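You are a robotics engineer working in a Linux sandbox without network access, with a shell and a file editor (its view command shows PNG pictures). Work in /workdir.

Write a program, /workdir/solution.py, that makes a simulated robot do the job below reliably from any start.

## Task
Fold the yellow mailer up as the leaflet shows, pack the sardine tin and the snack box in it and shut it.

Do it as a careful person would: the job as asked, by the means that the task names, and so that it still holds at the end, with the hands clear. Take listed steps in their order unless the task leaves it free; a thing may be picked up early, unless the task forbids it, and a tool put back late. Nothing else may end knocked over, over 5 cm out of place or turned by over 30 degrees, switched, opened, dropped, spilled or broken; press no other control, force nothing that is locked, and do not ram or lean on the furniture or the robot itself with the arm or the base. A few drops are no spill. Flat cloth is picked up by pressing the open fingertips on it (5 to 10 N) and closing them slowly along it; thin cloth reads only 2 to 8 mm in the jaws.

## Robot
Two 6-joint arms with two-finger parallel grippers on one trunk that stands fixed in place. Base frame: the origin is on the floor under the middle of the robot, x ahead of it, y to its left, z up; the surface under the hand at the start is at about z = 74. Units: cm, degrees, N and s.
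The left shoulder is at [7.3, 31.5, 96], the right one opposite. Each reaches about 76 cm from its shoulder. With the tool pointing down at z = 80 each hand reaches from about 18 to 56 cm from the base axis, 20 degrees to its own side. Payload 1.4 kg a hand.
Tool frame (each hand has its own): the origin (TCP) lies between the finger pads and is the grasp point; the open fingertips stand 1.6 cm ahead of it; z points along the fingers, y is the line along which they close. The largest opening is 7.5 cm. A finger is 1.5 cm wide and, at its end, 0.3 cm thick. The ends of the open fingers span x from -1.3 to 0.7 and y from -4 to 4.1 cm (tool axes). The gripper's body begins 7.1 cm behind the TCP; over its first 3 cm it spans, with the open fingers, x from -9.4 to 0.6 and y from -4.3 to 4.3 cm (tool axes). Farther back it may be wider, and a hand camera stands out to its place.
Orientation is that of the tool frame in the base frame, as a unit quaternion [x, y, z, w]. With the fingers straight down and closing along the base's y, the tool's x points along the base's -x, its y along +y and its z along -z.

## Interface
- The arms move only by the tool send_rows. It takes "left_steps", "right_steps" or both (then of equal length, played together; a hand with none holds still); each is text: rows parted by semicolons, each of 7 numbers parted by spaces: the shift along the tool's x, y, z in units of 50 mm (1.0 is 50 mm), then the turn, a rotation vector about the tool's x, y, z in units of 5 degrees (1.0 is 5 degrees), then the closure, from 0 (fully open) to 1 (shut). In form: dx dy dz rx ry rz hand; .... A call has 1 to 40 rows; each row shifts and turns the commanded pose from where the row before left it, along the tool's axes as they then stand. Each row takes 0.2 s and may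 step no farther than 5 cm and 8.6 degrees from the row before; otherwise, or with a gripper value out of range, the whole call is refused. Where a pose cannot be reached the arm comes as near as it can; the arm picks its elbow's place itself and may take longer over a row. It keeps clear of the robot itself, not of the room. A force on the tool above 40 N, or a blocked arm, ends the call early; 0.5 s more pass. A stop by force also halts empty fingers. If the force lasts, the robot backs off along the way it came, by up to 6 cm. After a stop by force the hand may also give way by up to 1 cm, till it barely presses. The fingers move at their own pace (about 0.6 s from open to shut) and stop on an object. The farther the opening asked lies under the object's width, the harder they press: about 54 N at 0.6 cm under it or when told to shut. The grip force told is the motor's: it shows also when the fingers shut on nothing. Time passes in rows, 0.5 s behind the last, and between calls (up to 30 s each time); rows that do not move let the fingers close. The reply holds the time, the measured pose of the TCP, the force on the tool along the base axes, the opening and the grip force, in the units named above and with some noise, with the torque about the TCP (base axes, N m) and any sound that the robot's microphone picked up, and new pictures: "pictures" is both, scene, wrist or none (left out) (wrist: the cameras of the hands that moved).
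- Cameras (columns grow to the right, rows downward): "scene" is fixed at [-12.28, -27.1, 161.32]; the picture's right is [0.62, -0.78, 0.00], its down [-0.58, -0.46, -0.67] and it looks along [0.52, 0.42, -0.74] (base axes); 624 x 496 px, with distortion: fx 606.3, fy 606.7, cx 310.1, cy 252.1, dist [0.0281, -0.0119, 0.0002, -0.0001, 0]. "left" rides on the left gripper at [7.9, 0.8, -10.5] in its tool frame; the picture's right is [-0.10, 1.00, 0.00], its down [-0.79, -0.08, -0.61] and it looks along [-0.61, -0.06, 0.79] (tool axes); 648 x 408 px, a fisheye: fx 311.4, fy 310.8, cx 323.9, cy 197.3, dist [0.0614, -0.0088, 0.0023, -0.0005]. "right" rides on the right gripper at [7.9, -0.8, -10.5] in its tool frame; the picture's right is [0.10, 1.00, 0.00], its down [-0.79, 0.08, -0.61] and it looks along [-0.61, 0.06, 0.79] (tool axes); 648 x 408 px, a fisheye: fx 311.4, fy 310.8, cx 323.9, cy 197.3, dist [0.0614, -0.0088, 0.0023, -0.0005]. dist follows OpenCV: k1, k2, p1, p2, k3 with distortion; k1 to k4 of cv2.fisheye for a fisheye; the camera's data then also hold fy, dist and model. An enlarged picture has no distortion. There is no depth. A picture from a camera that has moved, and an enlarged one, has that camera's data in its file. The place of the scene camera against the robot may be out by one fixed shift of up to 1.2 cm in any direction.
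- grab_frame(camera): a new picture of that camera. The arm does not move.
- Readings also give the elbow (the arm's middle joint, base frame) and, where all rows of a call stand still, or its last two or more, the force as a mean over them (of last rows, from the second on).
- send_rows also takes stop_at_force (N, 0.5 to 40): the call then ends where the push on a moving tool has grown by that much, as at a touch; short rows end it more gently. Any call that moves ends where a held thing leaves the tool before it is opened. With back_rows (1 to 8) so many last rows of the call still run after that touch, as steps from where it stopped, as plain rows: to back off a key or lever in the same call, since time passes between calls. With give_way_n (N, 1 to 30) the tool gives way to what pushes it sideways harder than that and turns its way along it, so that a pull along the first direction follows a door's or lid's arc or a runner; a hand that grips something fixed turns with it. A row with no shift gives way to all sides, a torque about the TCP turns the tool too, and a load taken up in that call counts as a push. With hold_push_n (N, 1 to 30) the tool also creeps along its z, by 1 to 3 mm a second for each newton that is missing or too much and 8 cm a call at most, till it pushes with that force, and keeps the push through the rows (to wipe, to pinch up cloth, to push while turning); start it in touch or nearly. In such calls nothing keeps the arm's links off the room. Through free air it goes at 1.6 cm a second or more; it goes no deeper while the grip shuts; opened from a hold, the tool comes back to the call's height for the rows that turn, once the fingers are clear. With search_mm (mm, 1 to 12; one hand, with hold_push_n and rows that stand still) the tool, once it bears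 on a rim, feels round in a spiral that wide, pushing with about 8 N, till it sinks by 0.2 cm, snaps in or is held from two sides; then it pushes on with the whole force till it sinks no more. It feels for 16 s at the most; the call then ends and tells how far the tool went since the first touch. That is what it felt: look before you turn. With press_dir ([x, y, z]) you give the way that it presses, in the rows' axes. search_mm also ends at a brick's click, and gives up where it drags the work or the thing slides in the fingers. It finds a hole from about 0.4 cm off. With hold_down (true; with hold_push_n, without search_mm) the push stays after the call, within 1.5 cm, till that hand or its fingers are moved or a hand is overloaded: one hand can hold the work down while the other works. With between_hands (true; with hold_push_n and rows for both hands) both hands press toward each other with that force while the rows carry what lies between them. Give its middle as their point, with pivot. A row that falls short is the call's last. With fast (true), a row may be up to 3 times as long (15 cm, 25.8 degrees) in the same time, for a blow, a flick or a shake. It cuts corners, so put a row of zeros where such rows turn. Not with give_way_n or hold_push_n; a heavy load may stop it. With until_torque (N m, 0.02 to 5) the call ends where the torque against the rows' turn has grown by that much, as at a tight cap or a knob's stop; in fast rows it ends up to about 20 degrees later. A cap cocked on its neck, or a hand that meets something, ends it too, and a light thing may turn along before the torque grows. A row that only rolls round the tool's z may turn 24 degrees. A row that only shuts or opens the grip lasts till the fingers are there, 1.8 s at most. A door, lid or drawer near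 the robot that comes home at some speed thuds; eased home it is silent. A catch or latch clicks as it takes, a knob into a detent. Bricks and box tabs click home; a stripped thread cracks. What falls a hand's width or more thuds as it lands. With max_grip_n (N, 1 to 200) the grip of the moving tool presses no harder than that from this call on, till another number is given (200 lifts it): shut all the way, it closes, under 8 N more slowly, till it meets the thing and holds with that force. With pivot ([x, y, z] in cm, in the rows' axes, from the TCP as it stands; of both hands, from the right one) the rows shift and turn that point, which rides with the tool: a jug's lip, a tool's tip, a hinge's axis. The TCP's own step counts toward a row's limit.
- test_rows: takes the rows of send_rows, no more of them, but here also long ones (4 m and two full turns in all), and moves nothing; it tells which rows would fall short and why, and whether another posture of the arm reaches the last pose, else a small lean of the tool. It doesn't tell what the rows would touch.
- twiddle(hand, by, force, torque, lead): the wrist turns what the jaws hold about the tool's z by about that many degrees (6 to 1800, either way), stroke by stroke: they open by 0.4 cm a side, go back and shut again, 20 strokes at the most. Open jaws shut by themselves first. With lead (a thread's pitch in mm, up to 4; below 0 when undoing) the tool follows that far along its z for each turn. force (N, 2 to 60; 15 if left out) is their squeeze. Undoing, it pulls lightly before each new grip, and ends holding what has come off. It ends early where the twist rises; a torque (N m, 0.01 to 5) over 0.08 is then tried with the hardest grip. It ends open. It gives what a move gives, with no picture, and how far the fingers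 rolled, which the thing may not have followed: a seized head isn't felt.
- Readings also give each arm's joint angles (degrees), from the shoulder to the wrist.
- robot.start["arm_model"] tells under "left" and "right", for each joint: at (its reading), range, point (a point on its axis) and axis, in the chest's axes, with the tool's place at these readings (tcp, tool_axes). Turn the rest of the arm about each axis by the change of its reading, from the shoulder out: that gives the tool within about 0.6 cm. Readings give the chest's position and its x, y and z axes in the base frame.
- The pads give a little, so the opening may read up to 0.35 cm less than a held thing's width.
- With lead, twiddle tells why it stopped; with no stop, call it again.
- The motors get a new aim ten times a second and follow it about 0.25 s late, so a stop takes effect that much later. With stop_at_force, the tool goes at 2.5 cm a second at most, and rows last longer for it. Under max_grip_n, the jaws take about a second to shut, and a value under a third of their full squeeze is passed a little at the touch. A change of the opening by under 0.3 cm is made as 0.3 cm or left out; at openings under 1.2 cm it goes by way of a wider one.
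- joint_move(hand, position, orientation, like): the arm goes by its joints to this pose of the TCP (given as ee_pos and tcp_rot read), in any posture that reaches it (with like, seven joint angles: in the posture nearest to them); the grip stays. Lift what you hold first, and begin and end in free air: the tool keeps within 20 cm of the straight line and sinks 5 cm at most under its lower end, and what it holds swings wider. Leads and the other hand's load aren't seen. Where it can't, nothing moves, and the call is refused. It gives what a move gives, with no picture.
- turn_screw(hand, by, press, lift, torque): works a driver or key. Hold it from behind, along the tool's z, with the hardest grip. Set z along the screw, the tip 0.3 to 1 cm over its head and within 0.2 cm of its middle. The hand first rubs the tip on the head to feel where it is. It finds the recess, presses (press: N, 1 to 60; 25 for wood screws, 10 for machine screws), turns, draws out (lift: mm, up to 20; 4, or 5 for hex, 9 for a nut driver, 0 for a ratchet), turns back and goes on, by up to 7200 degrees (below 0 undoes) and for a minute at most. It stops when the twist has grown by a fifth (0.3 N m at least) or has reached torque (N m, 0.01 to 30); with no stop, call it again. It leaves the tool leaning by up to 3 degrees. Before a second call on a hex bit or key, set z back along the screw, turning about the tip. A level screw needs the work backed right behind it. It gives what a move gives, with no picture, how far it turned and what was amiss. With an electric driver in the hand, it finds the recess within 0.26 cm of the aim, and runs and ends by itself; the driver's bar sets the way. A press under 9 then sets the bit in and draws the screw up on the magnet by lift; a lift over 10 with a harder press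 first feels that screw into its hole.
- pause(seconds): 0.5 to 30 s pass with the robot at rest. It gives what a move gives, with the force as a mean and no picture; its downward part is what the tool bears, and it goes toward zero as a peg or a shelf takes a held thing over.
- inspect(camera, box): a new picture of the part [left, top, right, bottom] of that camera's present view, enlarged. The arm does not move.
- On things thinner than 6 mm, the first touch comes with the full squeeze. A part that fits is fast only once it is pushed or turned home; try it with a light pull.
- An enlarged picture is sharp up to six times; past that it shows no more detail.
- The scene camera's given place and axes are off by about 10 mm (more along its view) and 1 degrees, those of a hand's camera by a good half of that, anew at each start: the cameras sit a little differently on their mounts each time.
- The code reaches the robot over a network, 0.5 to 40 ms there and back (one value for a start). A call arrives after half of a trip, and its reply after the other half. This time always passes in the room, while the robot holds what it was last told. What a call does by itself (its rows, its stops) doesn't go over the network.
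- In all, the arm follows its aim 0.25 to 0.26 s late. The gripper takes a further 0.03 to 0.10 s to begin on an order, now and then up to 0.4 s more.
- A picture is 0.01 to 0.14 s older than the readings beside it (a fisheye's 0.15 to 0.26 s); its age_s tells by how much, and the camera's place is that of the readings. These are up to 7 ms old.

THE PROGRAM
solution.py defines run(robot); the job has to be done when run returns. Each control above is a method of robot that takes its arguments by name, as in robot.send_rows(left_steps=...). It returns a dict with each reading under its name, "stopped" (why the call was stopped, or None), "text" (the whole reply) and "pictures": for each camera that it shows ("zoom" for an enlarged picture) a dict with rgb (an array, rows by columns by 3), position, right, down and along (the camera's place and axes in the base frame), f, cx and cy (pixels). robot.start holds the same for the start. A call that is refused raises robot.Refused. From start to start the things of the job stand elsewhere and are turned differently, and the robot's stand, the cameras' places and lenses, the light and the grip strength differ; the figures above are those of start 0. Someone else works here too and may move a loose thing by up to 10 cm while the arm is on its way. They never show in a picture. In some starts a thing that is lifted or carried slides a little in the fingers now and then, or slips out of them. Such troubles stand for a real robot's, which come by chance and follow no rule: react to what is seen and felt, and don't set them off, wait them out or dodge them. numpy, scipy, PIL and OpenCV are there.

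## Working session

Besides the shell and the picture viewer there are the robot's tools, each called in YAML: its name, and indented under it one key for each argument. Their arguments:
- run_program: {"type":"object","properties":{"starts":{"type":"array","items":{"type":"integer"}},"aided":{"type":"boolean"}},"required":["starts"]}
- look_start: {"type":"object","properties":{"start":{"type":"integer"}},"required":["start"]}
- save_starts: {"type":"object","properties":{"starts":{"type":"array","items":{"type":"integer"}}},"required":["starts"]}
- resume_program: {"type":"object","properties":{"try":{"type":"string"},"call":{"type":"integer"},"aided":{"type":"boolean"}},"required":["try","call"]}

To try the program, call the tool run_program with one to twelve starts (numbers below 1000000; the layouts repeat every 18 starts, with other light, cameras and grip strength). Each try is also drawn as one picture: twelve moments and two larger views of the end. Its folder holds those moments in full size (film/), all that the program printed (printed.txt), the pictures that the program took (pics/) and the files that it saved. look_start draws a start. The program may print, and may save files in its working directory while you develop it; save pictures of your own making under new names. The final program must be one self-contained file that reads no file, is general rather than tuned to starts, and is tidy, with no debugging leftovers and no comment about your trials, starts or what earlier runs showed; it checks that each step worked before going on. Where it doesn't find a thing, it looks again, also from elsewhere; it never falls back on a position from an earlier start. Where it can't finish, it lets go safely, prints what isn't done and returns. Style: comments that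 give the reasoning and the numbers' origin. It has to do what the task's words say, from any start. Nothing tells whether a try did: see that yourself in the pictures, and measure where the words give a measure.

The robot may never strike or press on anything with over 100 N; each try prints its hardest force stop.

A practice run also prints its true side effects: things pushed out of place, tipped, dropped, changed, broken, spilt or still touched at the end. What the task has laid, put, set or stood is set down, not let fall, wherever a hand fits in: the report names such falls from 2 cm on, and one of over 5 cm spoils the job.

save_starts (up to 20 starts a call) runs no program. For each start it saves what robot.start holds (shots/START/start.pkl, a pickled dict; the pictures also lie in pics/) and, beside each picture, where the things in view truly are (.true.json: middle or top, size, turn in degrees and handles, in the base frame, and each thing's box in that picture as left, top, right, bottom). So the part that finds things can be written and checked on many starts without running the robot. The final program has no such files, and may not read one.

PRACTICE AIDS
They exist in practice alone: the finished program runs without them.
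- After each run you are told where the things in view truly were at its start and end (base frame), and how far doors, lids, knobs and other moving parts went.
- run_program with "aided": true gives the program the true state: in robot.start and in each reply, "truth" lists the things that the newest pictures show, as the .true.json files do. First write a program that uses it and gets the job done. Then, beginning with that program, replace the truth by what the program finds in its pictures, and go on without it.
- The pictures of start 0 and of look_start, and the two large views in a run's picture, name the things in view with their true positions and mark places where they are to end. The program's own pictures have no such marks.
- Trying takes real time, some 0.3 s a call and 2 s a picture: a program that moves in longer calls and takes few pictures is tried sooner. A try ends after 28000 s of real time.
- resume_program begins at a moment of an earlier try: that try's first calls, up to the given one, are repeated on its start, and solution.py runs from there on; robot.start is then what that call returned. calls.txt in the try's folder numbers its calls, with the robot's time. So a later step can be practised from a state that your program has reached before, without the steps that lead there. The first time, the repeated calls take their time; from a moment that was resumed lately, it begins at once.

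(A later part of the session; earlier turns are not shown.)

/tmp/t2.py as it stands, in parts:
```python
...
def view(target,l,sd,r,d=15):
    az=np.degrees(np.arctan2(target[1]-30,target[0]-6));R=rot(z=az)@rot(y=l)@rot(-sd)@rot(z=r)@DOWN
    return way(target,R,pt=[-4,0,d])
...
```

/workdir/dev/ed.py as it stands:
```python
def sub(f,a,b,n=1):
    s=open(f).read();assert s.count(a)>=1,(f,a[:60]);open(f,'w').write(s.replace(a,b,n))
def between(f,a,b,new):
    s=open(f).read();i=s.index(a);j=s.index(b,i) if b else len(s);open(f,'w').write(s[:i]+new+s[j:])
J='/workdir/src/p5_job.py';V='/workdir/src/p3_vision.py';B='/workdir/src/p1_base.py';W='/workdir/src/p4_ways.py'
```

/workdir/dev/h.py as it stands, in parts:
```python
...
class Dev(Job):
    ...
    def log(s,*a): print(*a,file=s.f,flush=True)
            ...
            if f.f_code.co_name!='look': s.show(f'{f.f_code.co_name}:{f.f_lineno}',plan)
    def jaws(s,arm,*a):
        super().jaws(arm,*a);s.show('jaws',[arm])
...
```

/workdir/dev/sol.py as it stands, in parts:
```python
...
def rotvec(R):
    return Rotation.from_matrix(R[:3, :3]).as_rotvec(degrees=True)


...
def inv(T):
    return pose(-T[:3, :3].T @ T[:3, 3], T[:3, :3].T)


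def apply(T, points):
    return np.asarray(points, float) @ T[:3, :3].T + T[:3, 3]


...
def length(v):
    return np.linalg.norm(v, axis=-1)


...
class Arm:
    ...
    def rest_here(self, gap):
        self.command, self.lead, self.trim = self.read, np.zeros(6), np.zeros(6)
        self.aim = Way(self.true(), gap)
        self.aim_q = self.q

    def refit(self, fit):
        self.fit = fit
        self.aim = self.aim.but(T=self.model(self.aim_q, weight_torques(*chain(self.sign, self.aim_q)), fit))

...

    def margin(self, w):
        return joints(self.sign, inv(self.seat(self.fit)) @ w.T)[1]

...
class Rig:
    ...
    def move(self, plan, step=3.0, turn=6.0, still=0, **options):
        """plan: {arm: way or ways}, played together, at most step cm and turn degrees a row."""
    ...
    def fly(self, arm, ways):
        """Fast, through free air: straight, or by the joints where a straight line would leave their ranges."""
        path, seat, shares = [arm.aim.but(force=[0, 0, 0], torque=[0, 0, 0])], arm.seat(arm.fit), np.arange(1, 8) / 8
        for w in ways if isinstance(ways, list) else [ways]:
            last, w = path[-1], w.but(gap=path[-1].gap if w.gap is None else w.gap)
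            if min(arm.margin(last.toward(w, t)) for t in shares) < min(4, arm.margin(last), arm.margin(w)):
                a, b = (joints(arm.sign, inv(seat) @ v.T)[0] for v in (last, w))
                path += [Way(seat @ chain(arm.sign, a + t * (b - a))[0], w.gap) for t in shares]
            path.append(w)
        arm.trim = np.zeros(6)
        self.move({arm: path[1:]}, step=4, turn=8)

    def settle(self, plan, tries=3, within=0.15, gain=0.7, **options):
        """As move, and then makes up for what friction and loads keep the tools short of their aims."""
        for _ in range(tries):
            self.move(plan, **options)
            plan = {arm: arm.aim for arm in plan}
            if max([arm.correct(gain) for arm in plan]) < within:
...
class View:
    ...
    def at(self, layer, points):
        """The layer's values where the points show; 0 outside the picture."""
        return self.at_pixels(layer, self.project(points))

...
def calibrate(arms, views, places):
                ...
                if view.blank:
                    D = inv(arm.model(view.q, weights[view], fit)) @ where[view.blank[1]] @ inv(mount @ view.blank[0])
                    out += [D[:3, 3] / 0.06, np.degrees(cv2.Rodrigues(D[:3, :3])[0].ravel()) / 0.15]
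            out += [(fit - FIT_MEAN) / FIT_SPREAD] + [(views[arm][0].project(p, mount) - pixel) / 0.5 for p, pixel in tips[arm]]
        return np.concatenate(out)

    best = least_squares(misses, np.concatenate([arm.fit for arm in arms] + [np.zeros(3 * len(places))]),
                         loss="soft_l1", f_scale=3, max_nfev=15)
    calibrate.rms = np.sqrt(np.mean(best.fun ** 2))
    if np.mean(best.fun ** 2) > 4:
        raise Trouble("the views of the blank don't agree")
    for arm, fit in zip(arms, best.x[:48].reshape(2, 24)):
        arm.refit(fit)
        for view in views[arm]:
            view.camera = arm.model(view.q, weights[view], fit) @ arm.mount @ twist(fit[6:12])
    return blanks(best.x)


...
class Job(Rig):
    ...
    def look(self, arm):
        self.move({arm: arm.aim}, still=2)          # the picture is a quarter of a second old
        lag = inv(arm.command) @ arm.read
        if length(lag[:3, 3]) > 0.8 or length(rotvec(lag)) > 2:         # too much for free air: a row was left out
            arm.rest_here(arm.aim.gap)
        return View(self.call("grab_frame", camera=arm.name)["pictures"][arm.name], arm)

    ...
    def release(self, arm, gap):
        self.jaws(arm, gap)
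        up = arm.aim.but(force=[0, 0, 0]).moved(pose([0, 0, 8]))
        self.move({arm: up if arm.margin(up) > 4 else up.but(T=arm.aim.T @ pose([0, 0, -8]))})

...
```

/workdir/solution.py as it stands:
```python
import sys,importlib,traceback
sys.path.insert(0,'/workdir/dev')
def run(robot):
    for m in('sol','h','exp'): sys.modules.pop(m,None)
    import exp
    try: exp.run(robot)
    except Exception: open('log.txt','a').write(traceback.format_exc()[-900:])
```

```bash
cd /workdir; sed -n 401,800p src/p5_job.py
```

```text
            self.go(arm, way([1, 21.8, 1.2], along(58, -22)))
        self.angles.update({arm.name + " outer": 48, arm.name + " inner": 55, arm.name + " top": 35})
        # The front wall leans out a little: from 91 degrees on, its edge lies under the side's top.
        self.move(self.placed({arm: ways[0], self.holder: self.held(87)}), step=1, turn=2)
        for w in ways[1:]:
            self.follow()
            self.go(arm, w, step=1.5)

    def lock_side(self, arm):
        """The jaws fold the wall double and guide its tabs to their slots; the palm presses them in."""
        def press(gap, *forces):
            for force in forces:
                self.go(arm, side_grip(gap, 0.8, press=force, pt=PALM), step=0.3, still=2)

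        for front, hardest in ((87, 20), (84, 23), (89, 25), (86, 25)):
            self.follow()
            self.go(self.holder, self.held(front))
            self.go(arm, side_grip(0, 1.2), still=2, max_grip_n=200)
            if not 0.65 < arm.opening < 1.05:
                raise Trouble(f"the {arm.name} wall doesn't fold double")
            self.jaws(arm, 0, 10)
            press(0, 10, 17)
            press(1.4, 14, hardest)         # the pads' friction would take up half of the push
            self.go(arm, side_grip(1.4, 1.6), step=0.5)
            if self.clicks:
                return
        raise Trouble(f"the {arm.name} tabs don't click")

    def fold_wing(self, arm):
        self.hold_for(arm, 40.5)
        self.locate(arm, "lid")
        aside = way([2, 22, 12], across(65), 5)
        self.travel(arm, [beside(), aside])
        ways = [wing_push(*row) for row in WING_PUSH]
        self.reach(arm, ways[0])
        self.go(arm, ways[1:], step=1.5)
        self.go(arm, wing_pinch(3.2), step=1, still=1)
        self.jaws(arm, 1.7, 20)
        self.wait(4)
        self.go(arm, [wing_push(*row[:4]) for row in WING_PUSH[:4:-1]] + [wing_push(60, 5, 0.6, 7.5), aside], step=1.5, max_grip_n=200)
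        self.angles[arm.name + " wing"] = 93
        self.follow()
        self.travel(arm, beside())
        self.locate(arm, arm.name + " wing")
        self.require(arm.name + " wing", 75)

    def place_backstop(self, arm):
        """Its wrist can't swing far behind the mailer: one that stands turned that way is nudged straight."""
        ways = [way([10, 19, 8], slanted(20), 0), backstop().moved(pose([3, 14, 1])), backstop().moved(pose([3, 0, 0.5])), backstop()]
        for swing in range(0, 45, 3):
            path = self.placed({arm: [w.moved(about(backstop().point, rot(z=swing))) for w in ways]})[arm]
            if min(arm.margin(w) for w in path) > 8:
                break
        self.travel(arm, beside())
        self.fly(arm, path[:-1])
        self.settle({arm: path[-1]}, step=1)
        self.backstop = path

    def remove_backstop(self, arm):
        self.fly(arm, self.backstop[-2::-1])
        self.travel(arm, beside())

    def prop_mailer(self, arm):
        """The other hand becomes the backstop, and this one looks how the lid stands."""
        prop = self.other(arm)
        if self.holder:
            self.carry(40.5, -1.5, -6)
            self.let_go()
            self.place_backstop(prop)
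        self.locate(arm, "lid", "tuck")
        if abs(self.where(prop)[0] - backstop().point[0]) > 1.2 or self.where(prop)[2] > 5:
            self.rest(arm)
            if self.where(prop)[2] < 5:
                self.remove_backstop(prop)
            self.place_backstop(prop)
            self.locate(arm, "lid", "tuck")

    def fold_tuck(self, arm):
        """It is only bent so far that it stays at 40 degrees: what holds the lid shut is this flap's spring."""
        self.prop_mailer(arm)
        self.travel(arm, [tuck_grip(0, 4, 7).moved(pose([-5, 3, 0])), tuck_grip(0, 4, 5)])
        self.reach(arm, tuck_grip(0, 4))
        self.jaws(arm, 0, 30)
        if not 0.1 < arm.opening < 0.5:
            raise Trouble("the tuck flap is not between the fingers")
        self.go(arm, [tuck_grip(angle).but(torque=[0, -angle / 400, 0]) for angle in (20, 40, 60, 80)], turn=4)
        self.wait(3)
        self.go(arm, [tuck_grip(60), tuck_grip(44)], turn=4)
        self.jaws(arm, 3)
        self.go(arm, tuck_grip(44, 3, 9))
        self.angles["tuck"] = 41

    def shut(self, arm):
        self.prop_mailer(arm)
        if 35 < self.angles["lid"] < 72:
            self.reopen(arm)
        if self.angles["lid"] < 10 and self.angles["tuck"] > 52:
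            self.ease_lid(arm)
        if self.angles["lid"] < 72:
            self.tuck_in(arm, self.other(arm))
        self.require("lid", 72)         # with its flap outside, it springs back to about 55 degrees
        self.travel(arm, lid_press(0, 12))
        self.reach(arm, lid_press(0, 10))
        for press in (6, 14):
            self.go(arm, lid_press(press), step=1, still=2)
        height = self.where(arm)[2]
        self.go(arm, lid_press(0, 9))
        self.remove_backstop(self.other(arm))
        if height > 7.3:            # a shut lid's top is 6.6 cm high
            raise Trouble("the lid doesn't go down")
        self.angles.update(lid=90, tuck=90)
        self.locate(arm, "lid")
        self.require("lid", 79)

    def ease_lid(self, arm):
        """A flap that has been bent far is too soft to draw an unbent lid along, so the lid is bent first."""
        self.travel(arm, [way([-3, 8, 26], slanted(45, 25, -30), 7.5), edge_push(0, 2, 8)])
        self.reach(arm, edge_push(0, 1.5))
        # Pushed mostly from above, the mailer neither slides nor tips.
        self.go(arm, [edge_push(lid).but(force=[ahead, 0, -down]) for lid, ahead, down in
                      ((0, -1, 9), (10, -1.5, 10), (20, 0, 9), (35, 1, 6), (52, 1, 5))], step=0.7)
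        self.wait(2)
        self.go(arm, [edge_push(35), edge_push(15, 1), edge_push(15, 1, 8)], step=1.5)
        self.angles["lid"] = 20
        self.prop_mailer(arm)

    def reopen(self, arm):
        """A lid that has been down gives way too readily for its flap to be bent, so it is bent back first."""
        lid, tuck = self.angles["lid"], self.angles["tuck"]
        self.travel(arm, [way([-9, 6, 22], across(25, -35), 7.5), edge_lift(lid, tuck, 2, 5)])
        self.reach(arm, edge_lift(lid, tuck, 2))
        self.go(arm, [edge_lift(a, tuck - (lid - a) / 8) for a in np.linspace(lid, -15, 6)], step=1.5)
        self.wait(5)
        self.go(arm, [edge_lift(10, tuck, 1, 1), edge_lift(20, tuck, 3, 5)])
        self.angles["lid"] = 20
        self.prop_mailer(arm)

    def tuck_in(self, arm, prop):
        """The flap's end passes inside the front wall only if it is bent by 105 degrees or more."""
        box, propped, stop = self.box, apply(inv(self.box) @ prop.true(), TIP)[0], prop.aim

        def push(w, **options):
            """The backstop meets the push; as far as it yields, the mailer has moved."""
            self.box = box @ pose([max(0, apply(inv(box) @ prop.true(), TIP)[0] - propped), 0, 0])
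            self.settle({arm: w.moved(self.box), prop: stop.but(force=-max(0, w.force[0]) * box[:3, 0])},
                        **{"tries": 2, "within": 0.45, "gain": 0.6, "step": 1, "turn": 4, **options})

        lid, tuck = (np.clip(self.angles[name], *span) for name, span in (("lid", (0, 40)), ("tuck", (41, 80))))
        self.travel(arm, [way([-3, 8, 26], slanted(45, 25, -30), 7.5), tuck_push(lid, tuck, -28, 7.5, 3)])
        self.reach(arm, tuck_push(lid, tuck, -28, 7.5, 1))
        self.angles.update(lid=50, tuck=60)         # as they spring back if this goes wrong
        for a, b, *hand in TUCK_PUSH:           # creases that are bent already have less far to go, and are softer
            w = tuck_push(np.interp(a, [0, 44], [lid, 44]), np.interp(b, [41, 106], [tuck, 106]), *hand)
            push(w.but(force=tuck_force(a, b) * (0.6 if lid > 10 else 1)), tries=3 if b > 90 else 2)
        # Wherever the fingertip lies on it, the flap is bent by 112 degrees once that is 11.2 cm from the lid's crease.
        for tuck in (107, 116, 122, 128):
            push(corner_pinch(45, tuck), tries=1)
            tip = self.where(arm, arm.aim.pt) - HINGE
            if tuck > 110 and length(tip[::2]) < 11.2:
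                break
        # Held so, the corner swings down till the fingertip is just over the front wall.
        pinched, arm.trim = arm.aim.but(T=inv(self.box) @ arm.true()), np.zeros(6)
        for angle in np.linspace(0, np.degrees(np.arctan2(tip[2], -tip[0])) - 3, 4)[1:]:
            push(pinched.moved(about(HINGE, rot(y=-angle))))
        for row in DRIVE:
            push(lid_drive(*row))
        arm.trim = np.zeros(6)
        self.move({arm: arm.aim.but(force=[0, 0, 0]).moved(pose([0, 0, 9]))}, step=1.5)
        self.angles.update(lid=86, tuck=90)
        self.locate(arm, "lid", "tuck")

    # ---- the goods

    def hunt(self, item, views=()):
        """Finds the item in these pictures, or else by looking round, first where it was last."""
        found = [f for f in (find_item(view, item) for view in views) if f]
        last = 0 if item.frame is None else item.frame[1, 3]
        for y in sorted((sign * y for y in LOOKOUTS for sign in (1, -1)), key=lambda y: abs(y - 7 * np.sign(y) - last)):
            if not found:
                found = [f for f in (find_item(view, item) for view in (self.look_out(y), self.look_from_scene())) if f]
        if not found:
            raise Trouble(f"the {item.name} is not to be seen")
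        item.frame = min(found, key=lambda f: f[1])[0]

    def awkward(self, arm, ways):
        """Infinite if a pose is out of reach or at the robot's body; else the more the hand may hit, the higher."""
        corners = np.concatenate([apply(w.T, HAND_CORNERS) for w in ways])
        margin = min(arm.margin(w) for w in ways)
        if margin < 4 or (corners[:, 0] + 9 * (np.abs(corners[:, 1]) > 42)).min() < 17.5:
            return np.inf
        low = corners[corners[:, 2] < TABLE + 12]
        return 10 / margin + (1 - map_coordinates(self.free, [low[:, 0] - MAP_X[0], low[:, 1] - MAP_Y[0]], order=1)).sum()

    def slide(self, item):
        """An item that no hand can take is drawn nearer by the fingertips."""
        top = item.frame[:3, 3] + [0, 0, 2]
        arm = self.left if top[1] > 0 else self.right
        shift = np.array([46, 24 * arm.sign, top[2]]) - top
        shift *= min(1, 14 / length(shift))
        choices = []
        for lean in (0, 20, 42):
            for roll in (0, 45, -45, 90, -90):
                touch = way(top, self.viewpoint(arm, top, -lean, 0, 0, 0).T[:3, :3] @ rot(z=roll), 2.2)
                choices.append([touch.moved(pose(d)) for d in ([0, 0, 7], [0, 0, 0.7], [0, 0, 0], shift, shift + [0, 0, 7])])
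        ways = min(choices, key=lambda ways: self.awkward(arm, ways))
        if self.awkward(arm, ways) == np.inf:
            raise Trouble(f"the {item.name} is out of reach")
        self.fly(arm, ways[0])
        seen = find_item(self.look(arm), item, expected=True)
        if seen and length(seen[0][:2, 3] - top[:2]) > 1:
            item.frame = seen[0]
            return
        self.settle({arm: ways[1]})
        self.move({arm: ways[2].but(force=[0, 0, -4])}, step=0.2)
        self.move({arm: ways[3].but(force=[0, 0, -4])}, step=1)
        self.move({arm: [ways[3], ways[4]]})
        item.frame = pose(shift) @ item.frame
        self.hunt(item, [self.look(arm)])

    def pick(self, item):
        """Takes the item by its long sides and gives the arm and its lean, or None if it has to try again."""
        def grasp(turn, lean, back):
            """Drawn back, the hand also stands off to its camera's side, which brings the item to the picture's middle."""
            w = way([0, 0, 0.55 + 0.6 * sind(lean)], rot(z=turn) @ along(0, -lean), 7.5).moved(item.frame)
            return w.but(T=w.T @ pose([np.interp(back, [3.5, 5.5, 11], [0, 1.5, 3]), 0, -back]))

        cost, arm, turn, lean = min(((self.awkward(arm, [grasp(turn, lean, back) for back in (0, 11)]) + abs(lean - 15) / 30 - arm.sign,
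                                      arm, turn, lean) for arm in self.arms for turn in (0, 180) for lean in (0, 15, 30, 42)),
                                    key=lambda choice: choice[0])
        if cost == np.inf:
            return self.slide(item)
        self.rest(self.other(arm))
        for back in (11, 5.5):          # it may have been moved while the arm was on its way
            self.fly(arm, grasp(turn, lean, back))
            seen = find_item(self.look(arm), item, expected=True)
            if not seen:
                self.rest(arm)
                return self.hunt(item, [self.look(arm)])
            change = inv(item.frame) @ seen[0]
            item.frame = seen[0] @ flat(0, 0, 180 * (change[0, 0] < 0), 0)
            if length(change[:2, 3]) > 3 or abs(change[0, 1]) > sind(12):
                return None
        self.settle({arm: grasp(turn, lean, 3.5)})
        self.settle({arm: grasp(turn, lean, 0)}, step=1.5)
        self.jaws(arm, 0, item.grip)
        if abs(arm.opening - item.width + 0.1) < 0.4:
            return arm, lean
        self.release(arm, 7.5)

    def release(self, arm, gap):
        self.jaws(arm, gap)
        up = arm.aim.but(force=[0, 0, 0]).moved(pose([0, 0, 8]))
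        self.move({arm: up if arm.margin(up) > 4 else up.but(T=arm.aim.T @ pose([0, 0, -8]))})

    def deliver(self, item, route):
        """Carries the item along route(arm, lean) and sets it down at its end. Gives the arm that did."""
        held = next(filter(None, (self.pick(item) for _ in range(8))), None)
        if not held:
            raise Trouble(f"the {item.name} can't be got hold of")
        arm, (*path, down) = held[0], route(*held)
        try:
            self.move({arm: [arm.aim.moved(pose([0, 0, CARRY]))] + path}, step=2.5, turn=5)
            self.settle({arm: path[-1]})
            self.settle({arm: down.moved(pose([0, 0, 1.1]))}, step=1.5)
            self.move({arm: down.but(force=[0, 0, -2])}, step=0.4, still=1)
            if arm.opening < item.width - 0.6:
                raise Trouble(f"the {item.name} has slipped out")
        except Trouble:
            if arm.opening > item.width - 0.6:      # still held: it is set down on whatever is under it
                with suppress(Trouble):
                    self.move({arm: arm.aim.moved(pose([0, 0, TABLE + 0.5 - arm.aim.point[2]]))}, step=0.5, stop_at_force=6)
            raise
        finally:
            item.frame = flat(*arm.aim.point[:2], heading(arm.aim.T))
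            self.release(arm, item.width + 0.7)
        return arm

    def park(self, item, y):
        """The left hand lays it on the free bench to the far left. What it can't reach is first put in the middle."""
        def bare(x):
            return self.free[int(x - 7 - MAP_X[0]):int(x + 11 - MAP_X[0]), int(y - 5 - MAP_Y[0]):int(y + 6 - MAP_Y[0])].mean()

        def route(arm, lean):
            """Passing the shoulder, a leaning hand turns so that its camera keeps off the robot's body."""
            x = max(range(30, 41), key=lambda x: bare(x) - 0.002 * abs(x - 33))
            points = [(36, 25, CARRY, -1.2 * lean), (x, 38, CARRY, -1.2 * lean), (x, y, CARRY, 0), (x, y, 0, 0)]
            return [way([px, py, TABLE + 0.3 + z], rot(z=turn) @ along(0, -lean))
                    for px, py, z, turn in (points if arm is self.left else [(38, -2, CARRY, 0), (38, -2, 0.1, 0)])]

        for _ in range(3):
            if self.deliver(item, route) is self.left:
                return
        raise Trouble(f"the {item.name} stays in the way")

    def pack(self, item, level):
        def route(arm, lean):
            places = (-3, 30, CARRY), (-2.5, 19, 9), (-2, 0, 9), (0, 0, 9), (0, 0, level + 0.3)
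            return self.placed({arm: [way(place, across(lean, -4)) for place in places]})[arm]

        def packed():
            """Whether its colour covers 15 square cm inside the walls; lying free, it shows 30 to 45."""
            view = self.locate(self.left, "lid")
            cells = [[x, y, level + 2] for x in np.arange(-5.5, 6, 0.5) for y in np.arange(-9, 9.5, 0.5)]
            self.shown = view.at(getattr(view, item.colour) > 0.33, apply(self.box, cells)).sum() / 4
            return self.shown > 15

        if self.holder:
            self.carry(40, -3, 0)
            self.let_go()
        self.rest(self.right)
        if not packed():
            self.rest(self.left)
            arm = self.deliver(item, route)
            self.travel(arm, [way([-4, 0, 13], across(20, -4)), beside()])
            self.rest(self.right)
            if not packed():
                raise Trouble(f"the {item.name} is not in the mailer")

    # ---- all in order

    def measure_room(self):
        """How far the bench is free: ahead, to the left and to the right."""
        cells = np.stack(np.meshgrid(MAP_X, MAP_Y, indexing="ij"), -1)
        bare = seen = 0
        for view in self.views:         # the steeper a view, the more it counts
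            weight = 1 / (1 + (length(cells - view.camera[:2, 3]) / (view.camera[2, 3] - TABLE)) ** 2)
            bare, seen = bare + weight * view.from_above(view.green), seen + weight * view.from_above(~(view.dark | view.yellow))
        free = (bare > 0.65 * seen) | (cv2.dilate(footprint(self.box).astype(np.uint8), np.ones((5, 5))) > 0)
        for item in self.items:
            free |= length(cells - item.frame[:2, 3]) < 8.5
        free = cv2.morphologyEx(free.astype(np.float32), cv2.MORPH_CLOSE, np.ones((3, 3)))
        self.free = cv2.blur(cv2.morphologyEx(free, cv2.MORPH_OPEN, np.ones((7, 7))), (3, 3))      # narrow gaps don't count
        ahead = self.free[:, np.abs(MAP_Y) < 24].mean(1)
        aside = self.free[(MAP_X > 42) & (MAP_X < 58)].mean(0)
        self.room = {"far": min(MAP_X[(MAP_X > 56) & (ahead < 0.93)], default=MAP_X[-1]),
                     "left": min(MAP_Y[(MAP_Y > 20) & (aside < 0.85)], default=MAP_Y[-1]),
                     "right": max(MAP_Y[(MAP_Y < -20) & (aside < 0.5)], default=MAP_Y[0])}

    def prepare(self):
        self.search()
        self.survey(FIRST_VIEWS)
        for item in self.items:
            self.hunt(item, self.views[::-1])
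        self.measure_room()

    def turn_blank(self):
        """Turned so, the front wall can be tipped up across the left arm's plane, well clear of the robot."""
        self.rest(*self.arms)
        self.bring(40, -2, 50)
        self.survey(SECOND_VIEWS)

    def steps(self):
        left, right, (tin, snack) = self.left, self.right, self.items
        return [("find the things", self.prepare), ("lay the sardine tin aside", self.park, tin, 47),
                ("lay the snack box aside", self.park, snack, 58), ("turn the blank", self.turn_blank),
                ("raise the front wall", self.raise_front_wall),
                ("crease the back wall", self.break_back_crease), ("raise the back wall", self.raise_back_wall),
                ("fold in the right ears", self.fold_ears, right), ("lock the right wall", self.roll_side, right),
                ("fold in the left ears", self.fold_ears, left), ("lock the left wall", self.roll_side, left),
                ("pack the sardine tin", self.pack, tin, CARD), ("pack the snack box", self.pack, snack, CARD + 2),
                ("fold in the right wing", self.fold_wing, right), ("fold in the left wing", self.fold_wing, left),
                ("fold in the tuck flap", self.fold_tuck, left), ("shut the lid", self.shut, left)]

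    def withdraw(self, arm):
        """From wherever a step broke off: the push ends, the jaws let go, and the hand backs out along its fingers."""
        if arm.opening > arm.aim.gap + 0.15:
            self.jaws(arm, min(7.5, arm.opening + 1.5))
        arm.trim, here = np.zeros(6), Way(arm.true(), arm.aim.gap)
        for back in (12, 8, 4, 0) if here.point[2] < TABLE + 19 else ():
            with suppress(Trouble):
                self.move({arm: here.but(T=pose([0, 0, back / 3]) @ here.T @ pose([0, 0, -back]))}, step=1.5, max_grip_n=200)
                break
        with suppress(Trouble):
            self.rest(arm)

    def attempt(self, what, step, *arguments):
        for _ in range(6):
            try:
                step(*arguments)
                return True
            except Trouble as trouble:
                print(f"Trying to {what}: {trouble}.")
                if self.holder and not 0.1 < self.holder.opening < 0.5:
                    self.holder = None
                for arm in self.arms:
                    if arm is not self.holder:
                        self.withdraw(arm)
        return False

    def run(self):
        steps = self.steps()
        while steps and self.attempt(*steps[0]):
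            steps.pop(0)
        for arm in self.arms:
            self.withdraw(arm)
        print("Not done: " + ", ".join(what for what, *_ in steps) if steps else "The mailer is packed and shut.")


def run(robot):
    Job(robot).run()
```

```bash
cd /workdir; cat > /tmp/e.py <<'E'
from ed import *
sub(B,'''    def margin(self, w):''','''    def strays(self):
        """Whether the tool is farther from its command than it gets in free air."""
        lag = inv(self.command) @ self.read
        return length(lag[:3, 3]) > 0.8 or length(rotvec(lag)) > 2

    def margin(self, w):''')
sub(B,'''        self.move({arm: path[1:]}, step=4, turn=8)
''','''        self.move({arm: path[1:]}, step=4, turn=8)
        if arm.strays():
            self.move({arm: arm.aim}, still=2)
        if arm.strays():            # so it wasn't just late: the robot has left out or changed a row
            arm.rest_here(arm.aim.gap)
            self.move({arm: path[-1]})
''')
sub(J,'''        lag = inv(arm.command) @ arm.read
        if length(lag[:3, 3]) > 0.8 or length(rotvec(lag)) > 2:         # too much for free air: a row was left out
            arm.rest_here(arm.aim.gap)
''','')
sub(J,'''        self.fit = fit
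''','''        self.fit = fit  # DEV
''')
sub(J,'''            self.shown = view.at(getattr(view, item.colour) > 0.33, apply(self.box, cells)).sum() / 4
            return self.shown > 15
''','''            self.shown = view.at(getattr(view, item.colour) > 0.33, apply(self.box, cells)).sum() / 4  # DEV
            return view.at(getattr(view, item.colour) > 0.33, apply(self.box, cells)).sum() / 4 > 15
''')
sub(V,'''np.sqrt(np.mean(best.fun ** 2))
''','''np.sqrt(np.mean(best.fun ** 2))  # DEV
''')
sub('dev/h.py','''    def jaws(s,arm,*a):''','''    def fly(s,arm,ways):
        n=s.n;super().fly(arm,ways);lag=inv(arm.command)@arm.read
        if s.n>n+1 or length(lag[:3,3])>.5 or length(rotvec(lag))>1.3: s.log('  STRAY',s.n-n,length(lag[:3,3]).round(2),length(rotvec(lag)).round(1))
    def jaws(s,arm,*a):''')
E
PYTHONPATH=dev python3 /tmp/e.py; cat dev/build.sh; cat dev/sm; cp solution.py dev/stub.py
cat > dev/release.sh <<'E'
#!/bin/sh
# real program -> solution.py ; "dev/release.sh stub" puts the stub back
cd /workdir
if [ "$1" = stub ]; then cp dev/stub.py solution.py; else dev/build.sh; grep -v '# DEV' dev/sol.py > solution.py; python3 -m pyflakes solution.py 2>/dev/null; wc -l solution.py; fi
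E
chmod +x dev/release.sh; dev/build.sh; dev/py dev/dry.py 66 40 -40 | tail -3
```

```text
#!/bin/bash
cat /workdir/src/p*.py > /workdir/dev/sol.py
#!/bin/bash
# summary: only notable lines.  sm try start...
t=$1;shift
for s in "$@"; do echo "== $s"; /workdir/dev/lg $t $s | grep -v '^#\|^SAVED' | python3 -c "
import sys,re
for l in sys.stdin:
    m=re.match(r'  MEASURE err\((.*?),(.*?),(.*?)\)',l)
    if m and 'REJ' not in l:
        e=[abs(float(x)) for x in m.groups()];A=[(float(a),float(b)) for a,b in re.findall(r'>(-?[\d.]+)/(-?[\d.]+)',l)]
        if max(e[:2])<.6 and e[2]<2.2 and all(abs(a-b)<4 or min(a,b)>78 and abs(a-b)<9 for a,b in A): continue
    print(l.rstrip()[:150])
"; done
('raise_front_wall:1153', 'l', -2) {'front': 1.3}
('tuck_in:1426', 'l', -1) {'tuck': 1.5}
325.0 s
```

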